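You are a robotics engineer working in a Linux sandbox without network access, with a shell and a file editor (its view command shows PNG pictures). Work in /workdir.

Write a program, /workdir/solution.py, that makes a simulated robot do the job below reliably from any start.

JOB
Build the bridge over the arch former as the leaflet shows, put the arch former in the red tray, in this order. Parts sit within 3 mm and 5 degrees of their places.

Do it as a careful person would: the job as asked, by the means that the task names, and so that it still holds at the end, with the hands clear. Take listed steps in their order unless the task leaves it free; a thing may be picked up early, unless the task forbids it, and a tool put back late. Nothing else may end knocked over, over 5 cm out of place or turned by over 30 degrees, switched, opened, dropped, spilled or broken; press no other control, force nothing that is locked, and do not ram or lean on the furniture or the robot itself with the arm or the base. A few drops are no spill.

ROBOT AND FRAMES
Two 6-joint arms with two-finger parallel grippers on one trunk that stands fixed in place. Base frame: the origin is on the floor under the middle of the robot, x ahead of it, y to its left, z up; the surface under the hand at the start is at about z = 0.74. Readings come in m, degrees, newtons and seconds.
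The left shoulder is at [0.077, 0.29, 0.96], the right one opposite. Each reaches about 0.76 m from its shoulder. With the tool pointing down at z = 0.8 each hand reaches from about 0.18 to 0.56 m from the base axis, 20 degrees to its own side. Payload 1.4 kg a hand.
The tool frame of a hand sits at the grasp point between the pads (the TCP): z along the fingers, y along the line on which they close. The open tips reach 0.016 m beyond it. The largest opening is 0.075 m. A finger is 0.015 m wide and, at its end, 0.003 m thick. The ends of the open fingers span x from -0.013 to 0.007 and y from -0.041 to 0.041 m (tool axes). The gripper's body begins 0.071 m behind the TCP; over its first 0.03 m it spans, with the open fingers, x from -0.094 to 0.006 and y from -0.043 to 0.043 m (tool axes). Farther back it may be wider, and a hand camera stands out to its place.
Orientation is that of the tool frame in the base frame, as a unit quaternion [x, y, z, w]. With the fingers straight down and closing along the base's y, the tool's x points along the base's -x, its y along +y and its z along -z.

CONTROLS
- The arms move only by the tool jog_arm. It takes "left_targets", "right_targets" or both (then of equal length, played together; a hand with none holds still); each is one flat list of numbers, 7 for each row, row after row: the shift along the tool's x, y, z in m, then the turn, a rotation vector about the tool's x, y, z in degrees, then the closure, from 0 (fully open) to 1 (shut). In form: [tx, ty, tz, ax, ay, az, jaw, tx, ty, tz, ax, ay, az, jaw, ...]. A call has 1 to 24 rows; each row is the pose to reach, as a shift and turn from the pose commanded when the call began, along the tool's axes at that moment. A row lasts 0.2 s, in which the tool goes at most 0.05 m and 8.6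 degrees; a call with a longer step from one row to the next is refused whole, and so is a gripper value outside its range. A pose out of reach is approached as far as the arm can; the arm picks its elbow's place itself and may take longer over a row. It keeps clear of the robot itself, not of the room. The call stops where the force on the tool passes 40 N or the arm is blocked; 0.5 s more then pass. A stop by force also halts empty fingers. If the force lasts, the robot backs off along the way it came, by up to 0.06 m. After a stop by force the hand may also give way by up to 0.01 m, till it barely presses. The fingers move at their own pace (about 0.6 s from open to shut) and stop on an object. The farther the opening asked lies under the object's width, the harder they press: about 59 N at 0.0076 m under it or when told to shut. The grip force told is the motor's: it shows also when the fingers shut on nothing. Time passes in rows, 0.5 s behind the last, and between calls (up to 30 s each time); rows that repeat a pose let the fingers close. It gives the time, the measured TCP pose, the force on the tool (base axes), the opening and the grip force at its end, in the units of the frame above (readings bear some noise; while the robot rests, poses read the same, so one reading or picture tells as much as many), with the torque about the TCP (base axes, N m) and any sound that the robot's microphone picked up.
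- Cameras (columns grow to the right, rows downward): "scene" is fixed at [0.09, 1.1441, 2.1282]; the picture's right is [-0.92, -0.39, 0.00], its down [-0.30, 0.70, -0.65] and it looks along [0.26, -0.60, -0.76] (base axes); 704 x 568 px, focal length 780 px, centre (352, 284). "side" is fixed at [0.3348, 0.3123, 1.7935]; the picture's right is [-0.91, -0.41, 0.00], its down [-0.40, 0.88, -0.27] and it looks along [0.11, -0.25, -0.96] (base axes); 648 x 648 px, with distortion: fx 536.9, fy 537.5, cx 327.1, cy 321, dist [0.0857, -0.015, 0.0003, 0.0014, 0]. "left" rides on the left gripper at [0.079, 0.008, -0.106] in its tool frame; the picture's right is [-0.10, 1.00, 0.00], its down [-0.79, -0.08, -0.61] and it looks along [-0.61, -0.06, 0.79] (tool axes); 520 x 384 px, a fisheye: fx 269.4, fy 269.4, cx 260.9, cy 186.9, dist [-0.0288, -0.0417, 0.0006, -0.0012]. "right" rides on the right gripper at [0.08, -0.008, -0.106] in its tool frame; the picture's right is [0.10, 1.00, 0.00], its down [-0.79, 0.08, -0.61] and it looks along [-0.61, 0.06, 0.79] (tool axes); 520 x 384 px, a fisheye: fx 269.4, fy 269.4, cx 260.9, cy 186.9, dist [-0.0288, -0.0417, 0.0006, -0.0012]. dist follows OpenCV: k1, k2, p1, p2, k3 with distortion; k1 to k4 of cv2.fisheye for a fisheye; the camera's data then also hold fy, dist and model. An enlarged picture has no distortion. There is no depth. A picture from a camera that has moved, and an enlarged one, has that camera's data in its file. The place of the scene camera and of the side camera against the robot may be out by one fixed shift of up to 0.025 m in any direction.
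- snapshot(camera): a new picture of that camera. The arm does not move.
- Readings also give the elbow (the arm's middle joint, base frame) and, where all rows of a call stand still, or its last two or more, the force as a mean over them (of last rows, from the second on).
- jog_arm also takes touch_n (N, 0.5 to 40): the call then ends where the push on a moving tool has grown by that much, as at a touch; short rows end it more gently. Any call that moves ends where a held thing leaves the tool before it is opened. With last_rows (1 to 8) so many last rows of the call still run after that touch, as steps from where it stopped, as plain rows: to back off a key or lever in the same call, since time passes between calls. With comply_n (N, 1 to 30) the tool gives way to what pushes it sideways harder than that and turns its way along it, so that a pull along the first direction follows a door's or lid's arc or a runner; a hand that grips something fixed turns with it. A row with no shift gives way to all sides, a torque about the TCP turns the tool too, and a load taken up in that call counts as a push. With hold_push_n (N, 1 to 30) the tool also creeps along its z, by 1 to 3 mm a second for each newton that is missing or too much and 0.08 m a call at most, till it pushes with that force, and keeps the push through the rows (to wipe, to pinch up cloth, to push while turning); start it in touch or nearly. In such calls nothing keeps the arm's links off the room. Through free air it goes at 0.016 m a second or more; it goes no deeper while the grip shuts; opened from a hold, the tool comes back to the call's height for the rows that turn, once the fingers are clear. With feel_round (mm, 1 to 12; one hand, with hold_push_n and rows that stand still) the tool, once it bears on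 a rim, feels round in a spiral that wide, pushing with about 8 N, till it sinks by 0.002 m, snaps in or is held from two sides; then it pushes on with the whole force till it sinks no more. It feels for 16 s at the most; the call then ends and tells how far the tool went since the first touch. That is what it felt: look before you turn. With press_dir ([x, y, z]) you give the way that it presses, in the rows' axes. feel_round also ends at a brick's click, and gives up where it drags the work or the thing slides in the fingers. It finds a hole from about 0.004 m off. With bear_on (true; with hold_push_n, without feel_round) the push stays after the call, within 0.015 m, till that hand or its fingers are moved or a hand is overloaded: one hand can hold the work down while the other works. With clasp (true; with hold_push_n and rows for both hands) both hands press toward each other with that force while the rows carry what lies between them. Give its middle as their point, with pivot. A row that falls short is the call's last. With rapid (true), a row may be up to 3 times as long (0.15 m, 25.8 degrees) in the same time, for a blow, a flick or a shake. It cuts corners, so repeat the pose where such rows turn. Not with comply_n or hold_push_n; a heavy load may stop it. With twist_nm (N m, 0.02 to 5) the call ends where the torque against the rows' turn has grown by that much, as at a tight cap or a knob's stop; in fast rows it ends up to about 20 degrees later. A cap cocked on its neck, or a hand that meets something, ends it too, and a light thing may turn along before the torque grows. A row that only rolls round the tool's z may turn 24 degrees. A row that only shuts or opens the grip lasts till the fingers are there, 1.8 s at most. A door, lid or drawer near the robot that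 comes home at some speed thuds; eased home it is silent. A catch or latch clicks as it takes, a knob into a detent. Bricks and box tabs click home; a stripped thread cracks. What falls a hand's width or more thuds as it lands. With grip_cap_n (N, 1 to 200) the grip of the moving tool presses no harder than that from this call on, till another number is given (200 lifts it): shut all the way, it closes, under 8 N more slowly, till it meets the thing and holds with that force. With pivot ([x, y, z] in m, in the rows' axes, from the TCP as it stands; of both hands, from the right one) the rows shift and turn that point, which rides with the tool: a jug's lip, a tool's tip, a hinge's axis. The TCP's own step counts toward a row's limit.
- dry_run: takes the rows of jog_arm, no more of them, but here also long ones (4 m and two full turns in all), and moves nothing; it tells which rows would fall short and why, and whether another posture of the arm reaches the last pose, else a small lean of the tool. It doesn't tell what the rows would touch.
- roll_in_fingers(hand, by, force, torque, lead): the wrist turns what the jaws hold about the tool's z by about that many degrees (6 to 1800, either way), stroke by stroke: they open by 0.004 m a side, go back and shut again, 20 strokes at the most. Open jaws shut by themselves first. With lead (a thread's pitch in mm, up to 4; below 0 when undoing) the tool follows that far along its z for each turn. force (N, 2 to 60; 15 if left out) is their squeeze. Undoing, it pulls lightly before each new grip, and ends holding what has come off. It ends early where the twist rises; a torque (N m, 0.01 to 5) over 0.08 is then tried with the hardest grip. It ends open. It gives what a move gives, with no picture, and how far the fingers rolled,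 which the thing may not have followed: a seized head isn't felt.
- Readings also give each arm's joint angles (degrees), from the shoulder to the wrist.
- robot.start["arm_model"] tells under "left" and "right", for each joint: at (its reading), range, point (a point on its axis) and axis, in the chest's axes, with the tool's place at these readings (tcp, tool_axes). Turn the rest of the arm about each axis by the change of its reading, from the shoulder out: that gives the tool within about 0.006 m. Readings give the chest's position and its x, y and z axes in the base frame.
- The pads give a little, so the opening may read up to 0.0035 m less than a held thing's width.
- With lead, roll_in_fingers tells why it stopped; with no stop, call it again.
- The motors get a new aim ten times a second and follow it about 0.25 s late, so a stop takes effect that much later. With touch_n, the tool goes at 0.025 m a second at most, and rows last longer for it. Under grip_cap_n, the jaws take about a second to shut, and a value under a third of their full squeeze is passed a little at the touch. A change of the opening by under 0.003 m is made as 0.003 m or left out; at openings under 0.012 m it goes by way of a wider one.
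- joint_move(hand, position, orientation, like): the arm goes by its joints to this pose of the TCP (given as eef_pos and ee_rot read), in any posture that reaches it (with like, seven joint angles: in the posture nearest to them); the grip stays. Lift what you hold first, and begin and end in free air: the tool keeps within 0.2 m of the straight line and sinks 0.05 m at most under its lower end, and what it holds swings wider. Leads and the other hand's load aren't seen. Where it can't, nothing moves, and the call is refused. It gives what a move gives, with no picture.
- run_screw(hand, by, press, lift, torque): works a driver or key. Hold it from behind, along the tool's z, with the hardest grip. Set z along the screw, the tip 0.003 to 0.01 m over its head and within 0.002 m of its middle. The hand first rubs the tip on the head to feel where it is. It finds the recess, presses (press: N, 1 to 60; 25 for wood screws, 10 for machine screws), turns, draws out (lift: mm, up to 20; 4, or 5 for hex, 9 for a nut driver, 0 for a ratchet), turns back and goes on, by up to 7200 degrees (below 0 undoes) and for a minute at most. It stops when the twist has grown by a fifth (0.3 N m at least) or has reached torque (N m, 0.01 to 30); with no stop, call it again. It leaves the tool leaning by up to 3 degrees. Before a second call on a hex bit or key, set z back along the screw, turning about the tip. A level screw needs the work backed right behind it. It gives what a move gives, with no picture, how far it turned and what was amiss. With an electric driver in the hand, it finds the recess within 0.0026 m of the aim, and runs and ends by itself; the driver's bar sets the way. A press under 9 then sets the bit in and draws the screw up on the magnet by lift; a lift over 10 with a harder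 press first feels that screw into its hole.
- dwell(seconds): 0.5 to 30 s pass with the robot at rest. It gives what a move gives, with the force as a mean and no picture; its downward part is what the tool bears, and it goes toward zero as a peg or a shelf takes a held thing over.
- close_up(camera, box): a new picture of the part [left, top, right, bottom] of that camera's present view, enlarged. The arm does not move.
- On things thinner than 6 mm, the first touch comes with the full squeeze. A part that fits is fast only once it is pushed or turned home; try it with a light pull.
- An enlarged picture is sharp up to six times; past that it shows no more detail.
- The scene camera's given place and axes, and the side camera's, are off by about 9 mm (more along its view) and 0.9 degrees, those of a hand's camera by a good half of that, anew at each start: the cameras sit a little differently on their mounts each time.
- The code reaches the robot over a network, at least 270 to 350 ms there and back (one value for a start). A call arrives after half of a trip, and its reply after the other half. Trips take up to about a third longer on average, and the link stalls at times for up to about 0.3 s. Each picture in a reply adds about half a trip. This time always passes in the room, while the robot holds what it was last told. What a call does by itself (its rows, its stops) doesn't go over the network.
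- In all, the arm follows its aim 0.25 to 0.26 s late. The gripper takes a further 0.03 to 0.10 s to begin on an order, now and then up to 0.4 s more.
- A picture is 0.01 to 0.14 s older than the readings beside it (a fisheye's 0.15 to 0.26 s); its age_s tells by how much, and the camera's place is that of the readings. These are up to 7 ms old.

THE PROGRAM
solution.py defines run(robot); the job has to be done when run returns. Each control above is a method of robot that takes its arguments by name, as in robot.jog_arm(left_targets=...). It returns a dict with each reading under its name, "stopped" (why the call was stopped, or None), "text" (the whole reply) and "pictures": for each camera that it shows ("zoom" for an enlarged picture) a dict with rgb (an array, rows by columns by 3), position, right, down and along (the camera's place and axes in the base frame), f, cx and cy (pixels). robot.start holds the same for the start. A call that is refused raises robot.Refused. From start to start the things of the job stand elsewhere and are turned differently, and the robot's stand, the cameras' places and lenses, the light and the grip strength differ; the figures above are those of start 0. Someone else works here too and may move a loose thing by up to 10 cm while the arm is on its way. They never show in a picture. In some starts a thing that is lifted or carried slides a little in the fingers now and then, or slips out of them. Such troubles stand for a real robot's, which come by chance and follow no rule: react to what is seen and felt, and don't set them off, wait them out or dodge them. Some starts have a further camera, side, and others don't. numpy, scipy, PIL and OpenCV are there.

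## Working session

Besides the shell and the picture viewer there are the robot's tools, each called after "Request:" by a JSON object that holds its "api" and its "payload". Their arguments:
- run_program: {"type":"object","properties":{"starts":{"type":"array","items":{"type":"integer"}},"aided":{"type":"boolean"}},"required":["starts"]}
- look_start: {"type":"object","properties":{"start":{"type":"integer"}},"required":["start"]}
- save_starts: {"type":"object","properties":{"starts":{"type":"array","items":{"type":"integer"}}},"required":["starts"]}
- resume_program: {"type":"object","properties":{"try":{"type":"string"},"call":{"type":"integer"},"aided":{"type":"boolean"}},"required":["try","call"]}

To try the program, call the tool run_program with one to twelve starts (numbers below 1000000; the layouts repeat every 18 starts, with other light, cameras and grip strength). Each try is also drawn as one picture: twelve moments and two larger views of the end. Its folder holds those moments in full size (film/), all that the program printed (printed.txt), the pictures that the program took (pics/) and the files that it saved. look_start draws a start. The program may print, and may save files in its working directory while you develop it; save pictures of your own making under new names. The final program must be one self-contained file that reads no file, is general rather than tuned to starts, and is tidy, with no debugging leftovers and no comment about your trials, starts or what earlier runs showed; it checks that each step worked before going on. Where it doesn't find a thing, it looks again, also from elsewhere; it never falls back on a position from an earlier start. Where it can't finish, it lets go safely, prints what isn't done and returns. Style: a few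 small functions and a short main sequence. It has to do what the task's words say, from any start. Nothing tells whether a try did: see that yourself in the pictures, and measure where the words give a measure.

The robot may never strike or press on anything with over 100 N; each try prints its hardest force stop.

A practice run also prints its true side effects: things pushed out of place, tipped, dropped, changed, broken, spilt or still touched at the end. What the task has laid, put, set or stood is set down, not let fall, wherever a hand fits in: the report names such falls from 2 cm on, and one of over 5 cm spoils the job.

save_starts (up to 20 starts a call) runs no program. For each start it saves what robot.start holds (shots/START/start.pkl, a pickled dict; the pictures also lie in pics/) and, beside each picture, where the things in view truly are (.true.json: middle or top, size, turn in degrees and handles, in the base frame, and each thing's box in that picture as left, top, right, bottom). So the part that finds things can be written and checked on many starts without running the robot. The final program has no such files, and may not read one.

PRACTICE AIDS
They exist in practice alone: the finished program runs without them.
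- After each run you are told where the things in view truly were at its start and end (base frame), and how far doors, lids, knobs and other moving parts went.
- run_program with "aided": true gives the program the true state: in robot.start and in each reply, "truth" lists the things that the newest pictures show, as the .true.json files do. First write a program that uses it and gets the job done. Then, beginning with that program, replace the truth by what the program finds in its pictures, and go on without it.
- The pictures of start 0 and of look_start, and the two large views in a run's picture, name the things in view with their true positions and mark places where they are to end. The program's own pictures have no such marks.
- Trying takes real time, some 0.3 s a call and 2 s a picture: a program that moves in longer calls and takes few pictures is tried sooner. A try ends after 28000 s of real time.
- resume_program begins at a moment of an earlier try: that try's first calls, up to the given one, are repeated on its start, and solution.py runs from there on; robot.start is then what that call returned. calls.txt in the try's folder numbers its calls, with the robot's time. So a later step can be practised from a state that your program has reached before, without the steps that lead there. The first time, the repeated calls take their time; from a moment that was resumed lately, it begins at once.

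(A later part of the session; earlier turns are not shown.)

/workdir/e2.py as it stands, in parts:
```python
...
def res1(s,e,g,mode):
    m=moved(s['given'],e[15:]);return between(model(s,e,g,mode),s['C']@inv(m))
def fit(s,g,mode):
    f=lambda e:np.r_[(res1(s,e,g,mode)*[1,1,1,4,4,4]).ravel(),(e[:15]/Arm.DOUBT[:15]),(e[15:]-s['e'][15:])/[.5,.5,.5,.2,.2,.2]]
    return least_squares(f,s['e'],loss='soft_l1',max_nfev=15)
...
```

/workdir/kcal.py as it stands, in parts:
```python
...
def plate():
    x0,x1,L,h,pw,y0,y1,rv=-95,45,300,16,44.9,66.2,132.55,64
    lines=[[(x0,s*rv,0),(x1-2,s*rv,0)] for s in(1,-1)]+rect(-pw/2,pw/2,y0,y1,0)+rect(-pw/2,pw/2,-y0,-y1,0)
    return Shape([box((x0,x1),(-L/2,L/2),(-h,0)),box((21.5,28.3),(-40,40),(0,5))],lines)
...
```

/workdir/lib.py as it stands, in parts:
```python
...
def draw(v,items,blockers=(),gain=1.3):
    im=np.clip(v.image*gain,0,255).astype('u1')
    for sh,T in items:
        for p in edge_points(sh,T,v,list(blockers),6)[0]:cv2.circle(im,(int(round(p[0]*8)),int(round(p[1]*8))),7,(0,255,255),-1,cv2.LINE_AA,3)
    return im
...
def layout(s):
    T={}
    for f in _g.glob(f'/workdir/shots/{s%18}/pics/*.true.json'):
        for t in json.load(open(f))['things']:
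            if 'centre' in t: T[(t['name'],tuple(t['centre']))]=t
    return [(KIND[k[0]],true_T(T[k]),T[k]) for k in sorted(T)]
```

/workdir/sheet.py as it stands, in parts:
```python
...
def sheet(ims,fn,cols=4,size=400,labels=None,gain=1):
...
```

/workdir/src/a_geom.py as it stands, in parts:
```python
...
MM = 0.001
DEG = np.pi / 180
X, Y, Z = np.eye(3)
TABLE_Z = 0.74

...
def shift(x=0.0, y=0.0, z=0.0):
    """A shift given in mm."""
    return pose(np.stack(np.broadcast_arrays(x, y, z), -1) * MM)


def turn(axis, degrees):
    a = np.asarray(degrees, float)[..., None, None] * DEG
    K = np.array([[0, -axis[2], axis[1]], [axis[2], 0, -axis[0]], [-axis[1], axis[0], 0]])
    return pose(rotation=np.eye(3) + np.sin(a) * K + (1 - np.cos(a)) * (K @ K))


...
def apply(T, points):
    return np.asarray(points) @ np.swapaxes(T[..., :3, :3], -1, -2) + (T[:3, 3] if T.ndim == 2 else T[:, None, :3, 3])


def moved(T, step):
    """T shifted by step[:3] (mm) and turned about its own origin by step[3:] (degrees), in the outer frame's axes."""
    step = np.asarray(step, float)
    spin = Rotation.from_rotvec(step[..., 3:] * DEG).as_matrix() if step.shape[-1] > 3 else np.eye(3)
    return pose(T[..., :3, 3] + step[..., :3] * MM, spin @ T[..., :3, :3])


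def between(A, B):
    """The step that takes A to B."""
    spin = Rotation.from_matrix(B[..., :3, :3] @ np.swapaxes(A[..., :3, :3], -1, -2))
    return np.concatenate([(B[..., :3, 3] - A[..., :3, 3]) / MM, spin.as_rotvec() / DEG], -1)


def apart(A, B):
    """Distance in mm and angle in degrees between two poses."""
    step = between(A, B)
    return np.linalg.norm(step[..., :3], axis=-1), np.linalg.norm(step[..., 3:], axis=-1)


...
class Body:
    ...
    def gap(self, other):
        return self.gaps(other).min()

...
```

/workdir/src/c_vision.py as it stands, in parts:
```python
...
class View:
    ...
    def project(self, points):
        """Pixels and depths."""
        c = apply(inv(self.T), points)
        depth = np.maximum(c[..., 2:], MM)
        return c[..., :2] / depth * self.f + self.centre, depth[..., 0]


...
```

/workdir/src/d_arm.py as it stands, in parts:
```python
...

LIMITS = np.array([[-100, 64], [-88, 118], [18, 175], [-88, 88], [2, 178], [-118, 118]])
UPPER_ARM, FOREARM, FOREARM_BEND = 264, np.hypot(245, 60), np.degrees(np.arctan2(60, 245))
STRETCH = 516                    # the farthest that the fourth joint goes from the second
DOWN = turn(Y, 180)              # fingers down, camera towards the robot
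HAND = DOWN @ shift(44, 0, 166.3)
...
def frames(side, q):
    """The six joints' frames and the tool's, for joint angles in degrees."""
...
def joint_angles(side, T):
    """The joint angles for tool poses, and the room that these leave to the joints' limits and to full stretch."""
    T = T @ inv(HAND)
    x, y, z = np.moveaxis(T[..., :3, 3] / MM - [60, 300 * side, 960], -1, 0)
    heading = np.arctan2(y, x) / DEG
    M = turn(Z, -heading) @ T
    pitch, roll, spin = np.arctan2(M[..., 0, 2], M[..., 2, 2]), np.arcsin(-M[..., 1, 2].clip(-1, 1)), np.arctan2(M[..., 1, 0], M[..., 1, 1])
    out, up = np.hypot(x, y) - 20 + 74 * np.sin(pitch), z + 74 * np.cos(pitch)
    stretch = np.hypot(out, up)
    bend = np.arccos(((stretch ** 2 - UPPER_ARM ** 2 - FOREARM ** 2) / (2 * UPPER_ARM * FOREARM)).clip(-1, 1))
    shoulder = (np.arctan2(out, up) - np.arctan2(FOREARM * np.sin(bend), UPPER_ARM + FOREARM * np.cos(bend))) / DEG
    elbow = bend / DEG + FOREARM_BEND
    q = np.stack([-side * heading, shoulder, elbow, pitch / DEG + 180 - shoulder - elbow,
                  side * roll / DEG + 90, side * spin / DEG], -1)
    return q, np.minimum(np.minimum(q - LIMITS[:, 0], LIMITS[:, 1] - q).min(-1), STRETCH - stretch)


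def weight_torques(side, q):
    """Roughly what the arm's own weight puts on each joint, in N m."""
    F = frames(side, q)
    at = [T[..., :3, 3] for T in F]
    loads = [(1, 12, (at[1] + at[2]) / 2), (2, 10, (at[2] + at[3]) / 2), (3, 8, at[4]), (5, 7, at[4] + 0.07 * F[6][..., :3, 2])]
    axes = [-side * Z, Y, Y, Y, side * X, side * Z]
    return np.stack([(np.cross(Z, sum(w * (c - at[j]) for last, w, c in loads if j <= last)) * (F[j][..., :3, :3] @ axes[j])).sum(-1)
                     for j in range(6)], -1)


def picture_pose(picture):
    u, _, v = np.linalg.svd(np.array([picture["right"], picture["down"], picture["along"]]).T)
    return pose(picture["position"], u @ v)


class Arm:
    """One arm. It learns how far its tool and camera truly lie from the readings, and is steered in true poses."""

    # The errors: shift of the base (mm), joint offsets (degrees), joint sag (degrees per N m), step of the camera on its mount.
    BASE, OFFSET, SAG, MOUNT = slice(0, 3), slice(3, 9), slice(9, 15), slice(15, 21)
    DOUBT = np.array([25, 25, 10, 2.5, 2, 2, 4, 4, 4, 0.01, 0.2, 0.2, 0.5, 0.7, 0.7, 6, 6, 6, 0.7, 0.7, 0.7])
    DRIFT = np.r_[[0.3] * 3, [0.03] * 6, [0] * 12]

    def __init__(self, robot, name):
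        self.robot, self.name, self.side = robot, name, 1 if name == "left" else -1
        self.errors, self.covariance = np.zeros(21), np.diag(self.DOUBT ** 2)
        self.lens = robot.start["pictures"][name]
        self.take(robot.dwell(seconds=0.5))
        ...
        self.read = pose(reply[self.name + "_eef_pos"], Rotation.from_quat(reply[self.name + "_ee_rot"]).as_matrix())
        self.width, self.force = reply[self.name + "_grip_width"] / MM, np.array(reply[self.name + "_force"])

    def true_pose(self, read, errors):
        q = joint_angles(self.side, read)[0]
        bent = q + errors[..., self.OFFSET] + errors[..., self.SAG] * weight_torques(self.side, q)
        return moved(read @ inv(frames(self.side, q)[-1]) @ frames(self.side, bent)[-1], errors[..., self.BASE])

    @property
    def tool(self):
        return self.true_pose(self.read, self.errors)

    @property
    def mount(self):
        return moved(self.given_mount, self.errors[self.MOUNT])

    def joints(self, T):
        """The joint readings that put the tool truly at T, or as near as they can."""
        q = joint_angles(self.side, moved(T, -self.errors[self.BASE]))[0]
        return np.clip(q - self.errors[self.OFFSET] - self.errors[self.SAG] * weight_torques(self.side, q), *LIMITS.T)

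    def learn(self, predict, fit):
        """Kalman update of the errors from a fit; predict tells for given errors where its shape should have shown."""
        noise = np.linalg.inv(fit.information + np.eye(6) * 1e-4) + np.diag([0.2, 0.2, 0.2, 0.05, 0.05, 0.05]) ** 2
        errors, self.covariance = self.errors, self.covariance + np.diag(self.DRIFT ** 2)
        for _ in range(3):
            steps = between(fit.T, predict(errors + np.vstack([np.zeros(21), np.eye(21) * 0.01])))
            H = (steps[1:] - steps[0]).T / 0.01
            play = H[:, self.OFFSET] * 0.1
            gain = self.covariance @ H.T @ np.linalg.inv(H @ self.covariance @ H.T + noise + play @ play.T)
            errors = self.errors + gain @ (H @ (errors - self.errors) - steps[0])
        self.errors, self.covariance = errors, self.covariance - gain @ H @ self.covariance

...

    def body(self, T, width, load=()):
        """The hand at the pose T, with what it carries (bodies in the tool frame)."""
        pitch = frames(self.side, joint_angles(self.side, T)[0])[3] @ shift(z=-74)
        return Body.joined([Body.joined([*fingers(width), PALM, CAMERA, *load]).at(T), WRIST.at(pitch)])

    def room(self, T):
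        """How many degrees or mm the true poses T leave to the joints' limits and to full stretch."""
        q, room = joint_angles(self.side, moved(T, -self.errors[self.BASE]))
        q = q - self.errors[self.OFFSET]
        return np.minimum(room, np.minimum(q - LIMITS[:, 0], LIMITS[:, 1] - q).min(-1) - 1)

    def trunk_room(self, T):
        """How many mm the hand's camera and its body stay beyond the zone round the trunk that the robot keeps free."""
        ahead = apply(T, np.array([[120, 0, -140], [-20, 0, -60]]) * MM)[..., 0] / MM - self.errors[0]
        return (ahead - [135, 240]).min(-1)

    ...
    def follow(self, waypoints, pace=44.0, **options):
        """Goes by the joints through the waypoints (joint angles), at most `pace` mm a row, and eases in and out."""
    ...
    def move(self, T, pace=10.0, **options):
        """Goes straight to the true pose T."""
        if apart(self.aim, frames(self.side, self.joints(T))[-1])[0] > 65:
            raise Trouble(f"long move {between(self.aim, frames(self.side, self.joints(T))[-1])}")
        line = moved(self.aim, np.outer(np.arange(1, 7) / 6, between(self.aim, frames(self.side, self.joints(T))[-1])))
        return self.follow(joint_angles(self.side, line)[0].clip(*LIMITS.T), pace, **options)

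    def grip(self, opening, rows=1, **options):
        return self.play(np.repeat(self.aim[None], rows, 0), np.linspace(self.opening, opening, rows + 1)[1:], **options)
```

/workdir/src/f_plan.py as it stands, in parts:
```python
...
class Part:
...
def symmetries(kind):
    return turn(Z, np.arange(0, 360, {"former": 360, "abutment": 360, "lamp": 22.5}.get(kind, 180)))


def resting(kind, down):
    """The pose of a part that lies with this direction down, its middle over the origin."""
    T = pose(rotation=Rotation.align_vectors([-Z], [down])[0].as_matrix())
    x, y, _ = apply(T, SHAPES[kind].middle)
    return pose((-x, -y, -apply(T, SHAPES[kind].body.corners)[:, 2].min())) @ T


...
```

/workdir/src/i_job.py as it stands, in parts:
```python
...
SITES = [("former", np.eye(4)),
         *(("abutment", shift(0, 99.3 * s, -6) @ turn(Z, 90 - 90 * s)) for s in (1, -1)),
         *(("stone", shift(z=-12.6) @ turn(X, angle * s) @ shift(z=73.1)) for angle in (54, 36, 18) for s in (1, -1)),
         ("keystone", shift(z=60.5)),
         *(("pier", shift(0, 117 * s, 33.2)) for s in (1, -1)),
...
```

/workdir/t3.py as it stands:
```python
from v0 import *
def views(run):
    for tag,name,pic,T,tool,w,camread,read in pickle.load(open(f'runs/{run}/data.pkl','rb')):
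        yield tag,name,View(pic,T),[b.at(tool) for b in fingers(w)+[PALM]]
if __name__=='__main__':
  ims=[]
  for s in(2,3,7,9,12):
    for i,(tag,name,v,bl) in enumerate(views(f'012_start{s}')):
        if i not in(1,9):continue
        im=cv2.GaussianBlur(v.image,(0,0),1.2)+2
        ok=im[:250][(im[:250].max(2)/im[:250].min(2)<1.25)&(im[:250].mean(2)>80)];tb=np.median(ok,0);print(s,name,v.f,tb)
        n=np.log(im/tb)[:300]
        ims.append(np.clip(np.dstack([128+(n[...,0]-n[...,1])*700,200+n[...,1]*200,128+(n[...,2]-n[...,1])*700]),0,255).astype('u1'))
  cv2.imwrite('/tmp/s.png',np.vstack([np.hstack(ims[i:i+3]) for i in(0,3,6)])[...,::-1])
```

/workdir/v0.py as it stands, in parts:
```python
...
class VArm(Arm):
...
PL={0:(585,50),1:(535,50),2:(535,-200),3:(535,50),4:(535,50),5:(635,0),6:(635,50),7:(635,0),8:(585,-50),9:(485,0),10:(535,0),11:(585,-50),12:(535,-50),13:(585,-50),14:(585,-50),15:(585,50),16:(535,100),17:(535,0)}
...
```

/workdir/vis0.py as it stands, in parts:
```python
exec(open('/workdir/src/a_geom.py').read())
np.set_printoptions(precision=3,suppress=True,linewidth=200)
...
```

```bash
cd /workdir; export OMP_NUM_THREADS=1; python3 - <<'E' | sed -E 's/ +/ /g'
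from e2 import *
for k,s in enumerate(sets):
    r=fit(s,(.01,1),'atb');R=res1(s,r.x,(.01,1),'atb');print(s['name'],r.x,'rms',R.std(0))
    if k in(0,1):
      for i in np.argsort(s['q'][:,2])[:(48 if k==0 else 20)]:
        h=turn(Z,s['side']*s['q'][i,0])[:3,:3];print(s['q'][i].round().astype(int),(h@R[i,:3]).round(1),(h@R[i,3:]).round(1))
E
```

```text
018_start1left [18.8 1.53 -5.14 -0.28 -1.15 -0.69 4.52 -1.11 -1.57 0. 0.06 0.24 0.52 1.16 -0. -1.36 2.9 -1.62 -0.35 -0.29 -0.08] rms [0.96 1.28 1.23 0.31 0.27 0.22]
[ 43 66 23 71 75 -34] [-1.2 -1.9 -2.5] [ 0.1 0.1 -0.6]
[ 32 72 24 72 95 -60] [-0.3 -1.2 0.3] [ 0.3 -0.1 0. ]
[24 69 25 73 90 87] [-0.2 0.8 -0. ] [-0.5 0.6 0.1]
[24 69 26 74 90 87] [ 2. 0.6 -0.4] [-0.3 -0.1 -0. ]
[49 61 32 66 81 49] [-1.2 1.4 -1.7] [ 0.2 0. -0.1]
[37 61 32 59 67 -2] [-1. 1.4 0.9] [ 0.2 0. -0. ]
[56 63 35 66 79 10] [-1.9 2. -2.7] [ 0.3 0.2 -0.1]
[14 56 35 78 82 40] [ 0.1 -1.3 0.7] [ 0. -0.5 -0. ]
[23 60 40 74 79 10] [-1.5 -0.1 1.1] [ 0.3 -0.5 0.2]
[-12 53 41 79 72 -6] [1.5 0.5 0.9] [-0.5 -0.4 0.1]
[40 62 41 76 80 65] [-1.6 1.6 -0.5] [ 0.4 -0.1 0.2]
[ 32 57 42 67 68 -50] [-2.1 -1.4 0.3] [ 0.3 -0.4 -0.1]
[ 30 59 43 65 111 83] [-0.1 -2.1 0.3] [ 0.3 -0.2 -0. ]
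[ 39 53 47 81 98 -58] [-0.4 -0.2 -0.2] [ 0.5 -0.2 0.2]
[ 24 49 52 80 81 -44] [-0.6 -1.8 0.5] [ 0.2 -0.4 -0. ]
[ 35 48 61 79 105 62] [ 1. -1.2 -0. ] [0.1 0.2 0.1]
[ 46 45 62 75 70 -75] [ 0.2 1.7 -0.9] [ 0.5 0.5 -0.3]
[49 45 62 71 91 81] [-1. 1.2 0. ] [0.3 0.1 0.2]
[ 53 44 70 36 101 44] [-0.5 1.4 -0.9] [ 0.1 -0.1 -0.1]
[39 42 73 56 83 2] [-0.8 1.6 -1. ] [ 0.2 -0.1 0.3]
[23 41 73 40 86 13] [-0.2 0.4 1.7] [ 0.2 -0.6 0.2]
[ 30 37 80 51 89 -84] [-0.4 -1.7 1. ] [ 0.1 -0.2 -0.1]
[ -3 31 81 71 78 -28] [0.7 0.9 0.9] [-0.5 -0.3 0.3]
[ 34 31 81 39 101 52] [0.4 1.2 0.3] [-0.3 -0.1 -0.1]
[57 40 86 8 87 48] [-0.9 1.3 -1.8] [ 0.4 0.1 -0.1]
[27 37 88 59 78 45] [0.2 1.4 0.6] [ 0.1 -0. 0.3]
[ 56 34 92 66 113 -42] [-0.3 0.6 -1.3] [0.6 0.5 0.3]
[-1 22 96 68 88 -5] [0.1 0.5 2.3] [-0.1 -0.2 0.3]
[ 28 26 96 15 102 49] [-0.1 -2.7 -0.1] [ 0.2 -0.7 -0.2]
[ 55 22 97 72 102 -84] [ 0.9 0. -2.2] [0.6 0.8 0.3]
[-18 21 98 58 73 -70] [-0.1 0.2 0.6] [-0.7 0. 0.3]
[ 46 15 106 29 98 22] [-0.5 0.5 -1.1] [ 0.1 -0.1 -0. ]
[-24 14 114 58 70 -45] [ 1.4 -0.6 0.3] [-0.7 0.3 -0.2]
[ 44 20 114 4 67 52] [-1. -0.8 -2.2] [ 0.1 -0.1 -0.4]
[ 38 12 114 16 111 85] [1. 0.7 0.4] [-0.3 -0. -0.1]
[ 28 18 115 23 115 26] [ 0.4 -1.2 0.7] [-0.1 0.1 -0.3]
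[ 42 12 116 38 95 -72] [-0.5 0. -2.2] [ 0.2 -0.1 0.2]
[ 13 5 118 50 78 62] [-0.3 -0.1 2.9] [-0.2 0.5 0.1]
[ 42 14 119 5 106 11] [ 0.2 0.7 -0.4] [-0.1 0. -0.1]
[ 45 6 119 39 99 -51] [ 0.2 -2.5 -1.4] [0.3 0.1 0. ]
[ 25 6 120 23 86 -21] [ 0. -1.4 0.5] [-0. -0.2 -0. ]
[ 27 10 121 7 103 90] [ 1.9 -2.8 0.3] [-0. 0. -0.3]
[ 53 2 122 30 99 -40] [-0.3 0.1 -0.5] [0.1 0.2 0.1]
[ 41 4 126 17 73 -51] [ 0.2 -1.3 -0.8] [ 0. -0. -0.1]
[ 15 3 127 30 94 47] [-0.5 -0.8 1.7] [-0.3 0.2 -0.4]
[ 31 5 127 1 89 16] [ 0.7 -1.1 0.5] [-0.1 -0. -0.2]
018_start1right [-0.34 5.35 -3.05 -0.21 -1.38 0.42 -0.05 0.97 -3.38 -0. 0.09 -0.04 0.75 0.44 0. 5.86 -5.85 0.43 -0.04 -0.18 -0.61] rms [0.83 1.06 1.45 0.3 0.17 0.21]
[ 42 63 25 74 81 -69] [-0.6 -0. -1. ] [-0.2 -0.2 -0.2]
[38 62 25 69 97 45] [-0.7 0.6 -0.4] [-0.5 -0.5 0. ]
[ 33 67 28 82 82 -81] [0.5 1.1 1.7] [-0.3 0.2 -0.2]
[48 57 33 70 90 73] [-0.6 1.5 -0. ] [-0.1 0.1 0.2]
[ 52 65 33 82 94 -82] [-2.5 -0.2 -2.6] [-0.3 -0.2 -0.4]
[33 60 34 79 98 26] [0.3 0.3 1.4] [-0.3 0.2 -0.3]
[33 65 36 54 67 23] [0. 0.5 0.6] [-0. -0. 0.2]
[ 25 55 37 82 71 -30] [-0.2 0.6 -0.2] [ 0.1 -0.3 0.1]
[ 39 62 38 70 72 -51] [-0.7 -1.4 -0.6] [-0.4 -0.3 -0.3]
[ 30 52 41 74 75 -29] [-0.2 0.9 -0.5] [-0. -0.3 0.1]
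[24 60 43 67 77 54] [-0.1 1.1 1.3] [-0.3 0.1 0. ]
[ 21 54 45 48 72 -58] [ 1.6 -0.5 2.3] [-0. -0. -0.1]
[21 57 45 76 77 8] [ 1.2 1. -0.8] [ 0.4 -0. 0.2]
[ 28 57 45 36 65 -39] [ 2. -1.9 0.5] [ 0.3 -0.2 0.2]
[42 52 52 49 72 43] [-0.4 -1.9 -0.4] [-0.2 -0. -0.2]
[ 54 53 54 41 109 56] [-0.9 -0.7 -1.2] [-0.1 -0.1 0.1]
[ 52 56 63 23 114 -62] [ 0.2 -0.3 -1. ] [-0.3 -0.3 0.2]
[ 48 48 63 57 82 -38] [-1.3 -1.8 -2.8] [-0.2 -0.1 -0.2]
[47 45 63 50 76 38] [-1.1 -1.5 -2. ] [-0.3 0. -0.2]
[37 44 70 50 73 62] [-1.2 0.2 -0.6] [-0.1 0.1 0.2]
018_start9left [11.56 -3.98 -2.37 -0.41 -1.14 -0.31 1.68 -0.57 -3.9 0. 0.05 0.29 0.23 0.48 0. 3.06 2.37 -5.51 0.13 0.62 0.11] rms [0.78 0.91 0.86 0.2 0.18 0.18]
018_start9right [-13.93 2.86 0.93 0.45 -0.88 -0.02 -3.56 2.05 -0.36 -0. 0.06 0.05 0.52 0.22 0. -0.23 -0.93 3.17 -0.11 -0.1 -0.18] rms [0.72 0.74 0.89 0.11 0.15 0.13]
```

```bash
cd /workdir
python3 - <<'E'
s=open('src/d_arm.py').read()
def sub(a,b):
    global s
    assert s.count(a)==1,(a,s.count(a));s=s.replace(a,b)
sub('[18, 175]','[31, 175]')
sub('''STRETCH = 516                    # the farthest that the fourth joint goes from the second
''','')
sub('''and the room that these leave to the joints' limits and to full stretch."""''','''and how many mm these stay short of full stretch."""''')
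sub('''    return q, np.minimum(np.minimum(q - LIMITS[:, 0], LIMITS[:, 1] - q).min(-1), STRETCH - stretch)
''','''    return q, UPPER_ARM + FOREARM - stretch


def levers(side, q):
    """The joints' places and axes, and the tool's place."""
    F = np.stack(frames(side, q), -3)
    axes = F[..., :6, :3, :3] @ np.array([-side * Z, Y, Y, Y, side * X, side * Z])[..., None]
    return F[..., :6, :3, 3], axes[..., 0], F[..., 6:, :3, 3]
''')
a=s.index('    F = frames(side, q)\n    at =');b=s.index('def picture_pose')
s=s[:a]+'''    at, axes, tool = levers(side, q)
    centres = np.concatenate([(at[..., 1:3, :] + at[..., 2:4, :]) / 2, at[..., 4:5, :], 0.6 * at[..., 4:5, :] + 0.4 * tool], -2)
    weights = np.array([12, 10, 8, 7]) * (np.arange(6)[:, None] <= [1, 2, 3, 5])
    return (np.cross(Z, weights @ centres - weights.sum(1)[:, None] * at) * axes).sum(-1)


def joint_step(side, q, step):
    """The change of the joint angles that, to first order, shifts the tool by a step in mm."""
    at, axes, tool = levers(side, q)
    J = np.concatenate([np.cross(axes, tool - at), axes], -1)
    return np.linalg.solve(J @ np.swapaxes(J, -1, -2) + 1e-4 * np.eye(6), J[..., :3] @ step[..., None] * MM)[..., 0] / DEG


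'''+s[b:]
sub('''    # The errors: shift of the base (mm),''','''    # The errors: shift of the tool (mm),''')
s=s.replace('self.BASE','self.SHIFT').replace('BASE, OFFSET','SHIFT, OFFSET')
a=s.index('    def true_pose');b=s.index('    @property\n    def tool')
s=s[:a]+'''    def true_joints(self, q, errors):
        q = q + errors[..., self.OFFSET] + errors[..., self.SAG] * weight_torques(self.side, q)
        return q + joint_step(self.side, q, errors[..., self.SHIFT])

    def true_pose(self, read, errors):
        q = joint_angles(self.side, read)[0]
        return read @ inv(frames(self.side, q)[-1]) @ frames(self.side, self.true_joints(q, errors))[-1]

'''+s[b:]
a=s.index('    def joints(self');b=s.index('    def learn(self')
s=s[:a]+'''    def stretch(self, T):
        """For true poses: the joint angles that the errors are added to, and how many mm the arm could still reach out.

        Near full stretch the elbow cannot make up the shift of the tool, and the force reading runs wild.
        """
        q, short = joint_angles(self.side, moved(T, -self.errors[self.SHIFT]))
        true_short = joint_angles(self.side, T)[1]
        outward = short - true_short
        least = np.maximum(6, abs(outward) / 2 + 1)
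        spare = true_short - (2 * least - outward) ** 2 / (4 * least)
        true_short = true_short - np.minimum(spare, 0)
        short = (true_short + outward + np.sqrt(np.maximum(true_short * (true_short + 2 * outward), 0))) / 2
        q[..., 1:4] += (FOREARM_BEND + 2 * np.arccos(1 - short / (UPPER_ARM + FOREARM)) / DEG - q[..., 2])[..., None] * [-0.49, 1, -0.51]
        return q, spare

    def room(self, T):
        """How many degrees or mm the true poses T leave to the joints' limits and to the end of reach."""
        q, spare = self.stretch(T)
        q = np.stack([q - self.errors[self.OFFSET], joint_angles(self.side, T)[0]])
        inside = np.minimum(q - LIMITS[:, 0] + [0, 0, 99, 0, 0, 0], LIMITS[:, 1] - q)
        return np.minimum(spare, inside.min((0, -1)) - 1)

    def joints(self, T):
        """The joint readings that put the tool truly at T, or as near as they can."""
        aim = T
        for _ in range(3):
            q = self.stretch(aim)[0]
            q = np.clip(q - self.errors[self.OFFSET] - self.errors[self.SAG] * weight_torques(self.side, q), *LIMITS.T)
            aim = moved(aim, between(frames(self.side, self.true_joints(q, self.errors))[-1], T)[..., :3].clip(-4, 4))
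        return q

'''+s[b:]
a=s.index('    def room(self, T):',s.index('def body'));b=s.index('    def trunk_room')
s=s[:a]+s[b:]
a=s.index('        if apart(self.aim, frames');b=s.index('    def grip')
s=s[:a]+'''        here = self.true_pose(self.aim, self.errors)
        return self.follow(self.joints(moved(here, np.outer(np.arange(1, 7) / 6, between(here, T)))), pace, **options)

'''+s[b:]
open('src/d_arm.py','w').write(s)
E
export OMP_NUM_THREADS=1; python3 - <<'E' | sed -E 's/ +/ /g'
from v0 import *
a=VArm('left')
for e in([18.8,1.53,-5.14,-0.28,-1.15,-0.69,4.52,-1.11,-1.57,0,.06,.24,.52,1.16,0],[-13.93,2.86,.93,.45,-.88,-.02,-3.56,2.05,-.36,0,.06,.05,.52,.22,0],[-3,2,0]+[0]*12):
    a.errors=np.r_[e,np.zeros(6)]
    T=shift(np.arange(560,625,6),200,800)@DOWN;q=a.joints(T)
    print('room',a.room(T).round(1));print('J3',q[:,2].round(1));E=between(T,a.true_pose(frames(1,q)[-1],a.errors));print('err x',E[:,0].round(1),'z',E[:,2].round(1),abs(E[:,3:]).max())
t=time.time();a.room(shift(np.linspace(300,600,20000),200,800)@DOWN);print(time.time()-t)
E
```

```text
room [-23. -28.8 -34.7 -40.5 -46.4 -52.2 -58.1 -63.9 -69.8 -75.6 -81.5]
J3 [35.3 35.3 35.3 35.3 35.4 35.4 35.4 35.4 35.4 35.4 35.4]
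err x [-23.9 -29.9 -35.8 -41.7 -47.4 -53.1 -58.8 -64.5 -70.2 -75.9 -81.6] z [-0.7 -0.8 -1. -1.1 -1.5 -2.4 -3.2 -4. -4.9 -5.7 -6.5] 0.09053018478965602
room [ -50.9 -56.7 -62.6 -68.4 -74.3 -80.1 -86. -91.9 -97.7 -103.6 -109.5]
J3 [33.7 33.7 33.7 33.7 33.7 33.7 33.7 33.7 33.7 33.7 33.7]
err x [ -49.4 -55.1 -60.8 -66.5 -72.2 -77.9 -83.6 -89.4 -95.1 -100.9 -106.6] z [-1.1 -1.8 -2.6 -3.3 -4.1 -4.8 -5.5 -6.3 -7. -7.6 -8.3] 0.04673921497202388
room [-32.6 -38.4 -44.3 -50.1 -56. -61.8 -67.7 -73.5 -79.4 -85.2 -91.1]
J3 [31.2 31.2 31.2 31.2 31.2 31.2 31.2 31.2 31.2 31.2 31.2]
err x [-32.9 -38.8 -44.6 -50.4 -56.1 -61.8 -67.5 -73.2 -79. -84.7 -90.4] z [-0.8 -0.9 -1. -1.1 -1.9 -2.7 -3.4 -4.2 -4.9 -5.7 -6.4] 0.003983556351035129
0.017010211944580078
```

```bash
cd /workdir; export OMP_NUM_THREADS=1; python3 - <<'E' | sed -E 's/ +/ /g'
from v0 import *
a=VArm('left')
for e in([18.8,1.53,-5.14,-0.28,-1.15,-0.69,4.52,-1.11,-1.57,0,.06,.24,.52,1.16,0],[-13.93,2.86,.93,.45,-.88,-.02,-3.56,2.05,-.36,0,.06,.05,.52,.22,0],[-3,2,0]+[0]*12):
    a.errors=np.r_[e,np.zeros(6)]
    T=shift(np.arange(480,545,5),200,800)@DOWN;q=a.joints(T)
    print('room',a.room(T).round(1));print('J3',q[:,2].round(1));E=between(T,a.true_pose(frames(1,q)[-1],a.errors));print('err x',E[:,0].round(1),'z',E[:,2].round(1),abs(E[:,3:]).max())
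E
```

```text
room [28. 26.8 25.6 24.3 23. 21.5 19.9 18.1 15.8 11. 6.1 1.3 -3.6]
J3 [73.6 71.4 69.1 66.7 64.2 61.6 58.8 55.7 52.4 48.7 44.2 37.5 35.3]
err x [-0. -0. -0. -0. -0. -0. -0. -0. -0. -0. -0. -0. -4.] z [-0. -0. -0. -0. -0. -0. -0. -0. 0. 0. -0. -0. -0.6] 0.0992657425808514
room [ 20.7 19.3 17.1 12.2 7.4 2.5 -2.3 -7.1 -12. -16.8 -21.7 -26.6 -31.4]
J3 [59. 56. 52.9 49.4 45.4 40.6 33.7 33.7 33.7 33.7 33.7 33.7 33.7]
err x [ 0. 0. 0. 0. 0. 0. -0.2 -4.9 -9.9 -14.9 -19.9 -24.9 -29.9] z [ 0. 0. 0. 0. 0. 0. -0. -0.5 -0.6 -0.7 -0.7 -0.7 -0.7] 0.05720786525043105
room [ 27.2 26. 24.7 23.4 21.9 20.4 15.9 11. 6.2 1.3 -3.5 -8.3 -13.2]
J3 [65.3 62.7 60.1 57.3 54.3 51.1 47.6 43.6 39.1 33.6 31.2 31.2 31.2]
err x [ 0. 0. 0. 0. 0. 0. 0. 0. 0. 0. -3. -8. -13.] z [ 0. 0. 0. 0. 0. 0. 0. 0. 0. 0. -0.5 -0.6 -0.7] 0.0039777358539261716
```

```bash
cd /workdir; git init -q 2>/dev/null; printf 'runs\nshots\npics\nstart0\n__pycache__\n' > .gitignore; mv src/i_job.py src/j_job.py; cat > src/i_find.py <<'E'


# ---------------------------------------------------------------- finding things

KIT = {"tray": 1, "deck": 1, "former": 1, "abutment": 2, "pier": 2, "keystone": 1, "stone": 6, "lamp": 1}     # large things first


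def colour_maps(view):
    """Where each of the kit's colours shows, judged against the grey of the table."""
    image = np.log(cv2.GaussianBlur(view.image, (0, 0), 1) + 2)
    pale = image[(np.ptp(image, axis=2) < 0.25) & (image[..., 1] >= np.percentile(image[..., 1], 60))]
    red, green, blue = np.moveaxis(image - (np.median(pale, 0) if len(pale) else 0), -1, 0)
    warm, cool = red - green, blue - green
    return {"tan": (warm - cool > 0.09) & (warm > -0.02) & (warm < 0.22), "orange": (warm > 0.2) & (cool < -0.4),
            "red": (warm > 0.45) & (cool > -0.4), "grey": (abs(warm) < 0.07) & (abs(cool) < 0.09) & (green < -0.1),
            "bottle": (warm < -0.05) & (green < -0.35), "green": warm < -0.08}


class Sighting:
    """A wide picture, prepared for the search for one kind of part among the known things."""

    def __init__(self, view, kind, known):
        self.view, self.shape, self.known = view, SHAPES[kind], known
        self.colour, corners = self.shape.solids[0]
        centre = corners.mean(0)
        self.inside = centre + (corners[::max(1, len(corners) // 8)] - centre) * np.array([0.8, 0.45])[:, None, None]
        self.inside = self.inside.reshape(-1, 3)
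        covered = np.zeros(view.image.shape[:2], np.uint8)
        for body in known:
            for solid in np.split(body.corners, body.first_corner[1:]):
                pixels, depth = view.project(solid)
                if depth.min() > 0.01 and (solid[:, 2].max() > PLATE_Z + 2 * MM or kind == "lamp"):
                    cv2.fillConvexPoly(covered, cv2.convexHull(pixels.round().astype(np.int32)), 1)
        covered = cv2.dilate(covered, np.ones((7, 7))) > 0
        self.coloured = np.where(covered, 0.3, colour_maps(view)[self.colour])
        edges = cv2.Canny(cv2.GaussianBlur(view.image, (0, 0), 1.2).astype(np.uint8), 12, 30)
        self.to_edge = cv2.distanceTransform(255 - edges, cv2.DIST_L2, 3)

    def sample(self, picture, points, beyond):
        u, v = np.moveaxis(self.view.project(points)[0].round().astype(int), -1, 0)
        within = (u >= 0) & (v >= 0) & (u < self.view.size[0]) & (v < self.view.size[1])
        return np.where(within, picture[v * within, u * within], beyond)

    def guesses(self, rest, area, yaws):
        """Poses of the part, lying as `rest` somewhere in the area (mm), that suit the colours and edges, with their merits."""
        shape, radius = self.shape, np.ptp(self.shape.body.corners, axis=0).max() / 2 / MM
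        step = np.clip(radius / 9, 3, 10)
        places = shift(*np.meshgrid(np.arange(*area[0], step), np.arange(*area[1], step))).reshape(-1, 4, 4)
        places = places[self.sample(self.coloured, apply(places @ rest, [shape.middle])[:, 0], 0) == 1]
        upper = np.flatnonzero((np.maximum(shape.left @ rest[2, :3], shape.right @ rest[2, :3]) > 0.7) & ~shape.smooth)
        along = np.cumsum(np.linalg.norm(shape.end - shape.start, axis=1)[upper]) if len(upper) else [1]
        rim = [np.interp(np.linspace(0, along[-1], 32), np.repeat(np.r_[0, along], 2)[1:-1], np.c_[a, b].ravel())
               for a, b in zip(shape.start[upper].T, shape.end[upper].T)] if len(upper) else self.inside.T
        poses = (places[:, None] @ turn(Z, np.arange(*yaws, step / radius / DEG)) @ rest).reshape(-1, 4, 4)
        merits = self.sample(self.coloured, apply(poses, self.inside), 0.3).mean(1)
        poses, merits = poses[merits > 0.6], merits[merits > 0.6]
        blur = step * MM * self.view.f / self.view.project(poses[:, :3, 3])[1]
        return poses, merits + np.exp(-(self.sample(self.to_edge, apply(poses, np.transpose(rim)), 99) / blur[:, None]) ** 2).mean(1)

    def fits(self, poses, merits, spread, count):
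        """Fits of the best guesses that differ from each other, each with a measure of trust."""
        for _ in range(count):
            if not len(poses) or merits.max() < 1.15:
                return
            T = poses[merits.argmax()]
            fit = Fit(self.shape, T, self.view, spread, self.known)
            alike = np.linalg.norm(apply(poses, self.inside) - apply(T, self.inside), axis=2).max(1) < 14 * MM
            poses, merits = poses[~alike], merits[~alike]
            yield fit.score * self.sample(self.coloured, apply(fit.T, self.inside), 0.3).mean() ** 0.5, fit
E
python3 - <<'E'
def sub(f,a,b):
    s=open(f).read();assert s.count(a)==1,(f,a,s.count(a));open(f,'w').write(s.replace(a,b))
sub('/workdir/src/a_geom.py','TABLE_Z = 0.74','TABLE_Z, PLATE_Z = 0.74, 0.756')
E
cat > t5.py <<'E'
from t3 import *
def survey(plate,VS,every=False):
    x,y,_=plate.T[:3,3]/MM;parts=[]
    for kind,count in KIT.items():
        found=[];t0=time.time()
        for i,(v,bl) in enumerate(VS):
            S=Sighting(v,kind,bl+[plate.body]+[p.body for p in parts])
            area=((x-320,x+170),(y-620,y+620));on=((x-95,x+45),(y-150,y+150))
            yaws=(0,360/len(symmetries(kind)))
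            ways=[(shift(z=740)@resting(kind,-Z),area)]
            if kind=='former':ways+=[(shift(z=756)@resting(kind,-Z),on)]+[(shift(z=740)@resting(kind,(.23*np.cos(a),.23*np.sin(a),-1)),area) for a in np.arange(8)*np.pi/4]
            poses,merits=map(np.concatenate,zip(*[S.guesses(r,a,yaws) for r,a in ways]))
            found+=[(*f,i) for f in S.fits(poses,merits,(5,5,6,5,5,5) if kind=='former' else LYING,3*count+2)]
        found.sort(key=lambda f:-f[0]);n=0;rej=None
        for trust,fit,i in found:
            p=Part(kind,fit.T);p.trust=trust;p.fit=fit
            if all(p.body.gap(o.body)>-3 for o in parts):
                if n<count:parts.append(p);n+=1
                elif rej is None:rej=trust
        yield kind,[p for p in parts if p.kind==kind],rej,time.time()-t0
if __name__=='__main__':
  for s in map(int,sys.argv[1:]):
    VS=[(v,bl) for tag,name,v,bl in views(f'012_start{s}') if tag=='survey'];L=layout(s);out=[]
    for kind,ps,rej,t in survey(Part('plate',shift(*PL[s],756)),VS):
        o=[]
        for p in ps:
            d,a=min(((*apart(T@S,p.T),) for k,T,_ in L if k==kind for S in symmetries(kind)),key=lambda e:e[0]+e[1]);o.append(f'{p.trust:.2f}/{d:.0f}/{a:.0f}')
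        out.append(f"{kind} {' '.join(o)} rej {rej and round(rej,2)} {t:.0f}s")
    print(s,' | '.join(out),flush=True)
E
export OMP_NUM_THREADS=1 OPENBLAS_NUM_THREADS=1; python3 t5.py 2 3 & python3 t5.py 7 9 12; wait
```

```text
7 tray 0.56/52/1 rej None 1s | deck 0.73/50/2 rej 0.41 1s | former 0.86/42/13 rej None 2s | abutment 0.63/49/0 0.62/53/1 rej 0.41 8s | pier 0.68/48/1 0.61/54/1 rej 0.41 2s | keystone 0.94/45/1 rej 0.43 1s | stone 0.90/49/1 0.90/49/1 0.88/47/0 0.86/48/1 0.85/49/0 0.73/45/0 rej 0.67 3s | lamp 0.86/48/5 rej 0.29 0s
2 tray 0.59/7/1 rej None 1s | deck 0.74/8/1 rej 0.29 2s | former 0.83/9/179 rej None 3s | abutment 0.73/6/0 0.71/7/0 rej 0.46 12s | pier 0.73/3/1 0.68/3/0 rej 0.51 1s | keystone 0.92/8/1 rej 0.58 1s | stone 0.89/1/1 0.89/5/0 0.86/3/1 0.85/2/0 0.76/6/1 0.75/36/1 rej 0.66 2s | lamp 0.58/10/9 rej 0.55 0s
3 tray 0.60/9/1 rej None 1s | deck 0.69/5/0 rej 0.24 1s | former 0.85/4/12 rej None 2s | abutment 0.68/5/0 0.62/4/1 rej 0.48 9s | pier 0.74/3/1 0.64/6/2 rej 0.34 1s | keystone 0.97/4/1 rej 0.33 1s | stone 0.91/5/0 0.89/3/0 0.86/5/1 0.85/3/0 0.77/1/0 0.77/4/2 rej 0.65 2s | lamp 0.68/4/5 rej 0.29 0s
9 tray 0.57/10/0 rej None 1s | deck 0.81/2/1 rej 0.45 2s | former 0.90/6/1 rej None 2s | abutment 0.65/5/1 0.62/6/0 rej 0.46 12s | pier 0.68/6/0 0.57/5/0 rej 0.37 1s | keystone 0.89/3/2 rej 0.32 1s | stone 0.92/3/0 0.90/4/0 0.88/2/0 0.88/2/0 0.88/2/1 0.88/2/1 rej 0.6 2s | lamp 0.74/5/3 rej 0.24 0s
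12 tray 0.60/51/1 rej None 1s | deck 0.67/50/2 rej 0.42 2s | former 0.89/54/1 rej None 2s | abutment 0.66/56/1 0.56/55/1 rej 0.4 9s | pier 0.69/50/1 0.69/60/2 rej 0.56 2s | keystone 0.84/15/1 rej 0.5 1s | stone 0.91/50/0 0.90/50/1 0.85/51/0 0.83/57/1 0.81/17/3 0.78/12/1 rej 0.78 3s | lamp 0.67/57/9 rej 0.36 1s
```

```bash
cd /workdir; export OMP_NUM_THREADS=1 OPENBLAS_NUM_THREADS=1; python3 - <<'E'
from t5 import *
s=2;VS=[(v,bl) for tag,name,v,bl in views(f'012_start{s}') if tag=='survey'];parts=[]
for kind,ps,rej,t in survey(Part('plate',shift(*PL[s],756)),VS):
    parts+=ps
    if kind in('stone','former'):print([(p.T[:3,3]*1000).round() for p in ps])
sheet([draw(v,[(p.shape,p.T) for p in parts if p.fit.view is v],bl)[:300] for v,bl in VS],'/tmp/s.png',3,520)
E
```

```text
[array([ 466., -131.,  755.])]
[array([ 630., -141.,  740.]), array([415.,  71., 740.]), array([607.,  62., 740.]), array([329., 218., 740.]), array([325.,  47., 739.]), array([ 665., -142.,  740.])]
```

View /tmp/s.png

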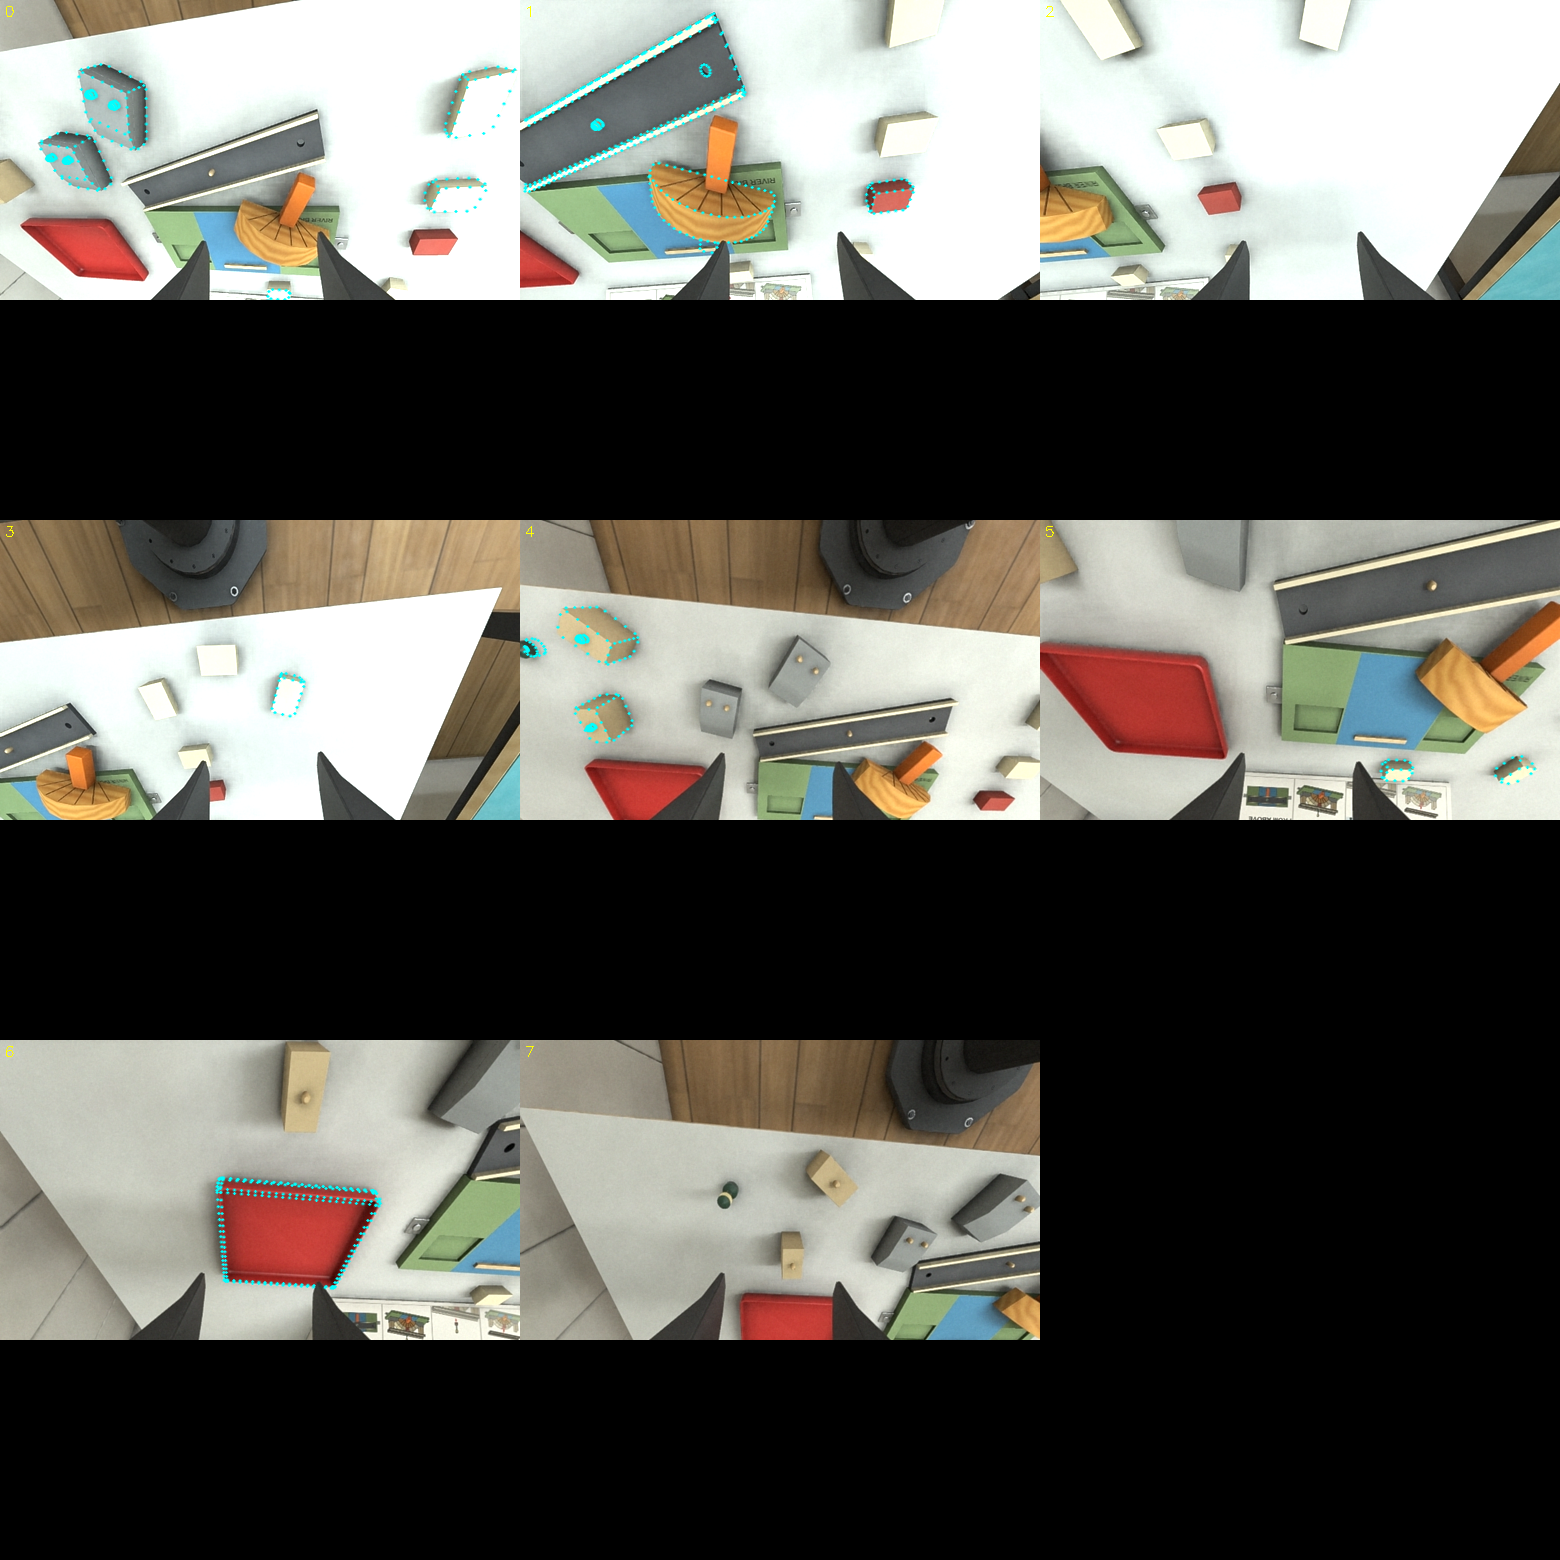

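```bash
cd /workdir; export OMP_NUM_THREADS=1 OPENBLAS_NUM_THREADS=1; python3 - <<'E' | sed -E 's/ +/ /g'
from v0 import *
E=[(1,[18.8,1.53,-5.14,-0.28,-1.15,-0.69,4.52,-1.11,-1.57,0,.06,.24,.52,1.16,0]),(-1,[-0.34,5.35,-3.05,-0.21,-1.38,0.42,-0.05,0.97,-3.38,0,0.09,-0.04,0.75,0.44,0]),(1,[11.56,-3.98,-2.37,-0.41,-1.14,-0.31,1.68,-0.57,-3.9,0,.05,.29,.23,.48,0]),(-1,[-13.93,2.86,.93,.45,-.88,-.02,-3.56,2.05,-.36,0,.06,.05,.52,.22,0])]
for x,y,z in((300,300,900),(400,300,850),(400,200,850),(300,150,1000),(450,300,800),(350,350,850)):
  for yaw in(0,):
    o=[]
    for side,e in E:
        a=VArm('left' if side>0 else 'right');a.errors=np.r_[e,np.zeros(6)];T=shift(x,y*side,z)@turn(Z,yaw)@DOWN;o.append(between(T,a.true_pose(T,a.errors))[:3].round(1))
    print(x,y,z,*o)
E
```

```text
300 300 900 [-1.4 0.7 -0.2] [-0.2 -1. -0.5] [-0.3 -1.2 -1.5] [ 0.8 -1.5 -0.1]
400 300 850 [-1.3 1.1 0.6] [ 0. -1.3 -0.5] [-0. -0.4 -0.5] [ 0.7 -0.7 -0.1]
400 200 850 [-1.1 6.7 0.7] [ 1. -1.2 -0.7] [ 0.6 2.7 -0.5] [ 0.9 3. -0.4]
300 150 1000 [-0.5 11.5 0.1] [ 0.8 -1.1 -0.6] [ 1.5 4.9 -1.6] [ 0.2 5.5 -0.4]
450 300 800 [-1.4 1.4 0.7] [ 0.1 -1.5 -0.9] [ 0.2 -0. -0.2] [ 0.6 -0.3 -0.3]
350 350 850 [-0.4 -2.2 0.4] [-0.5 -1.2 -0.3] [ 0.2 -2.5 -0.6] [ 0.3 -3.1 0.3]
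```

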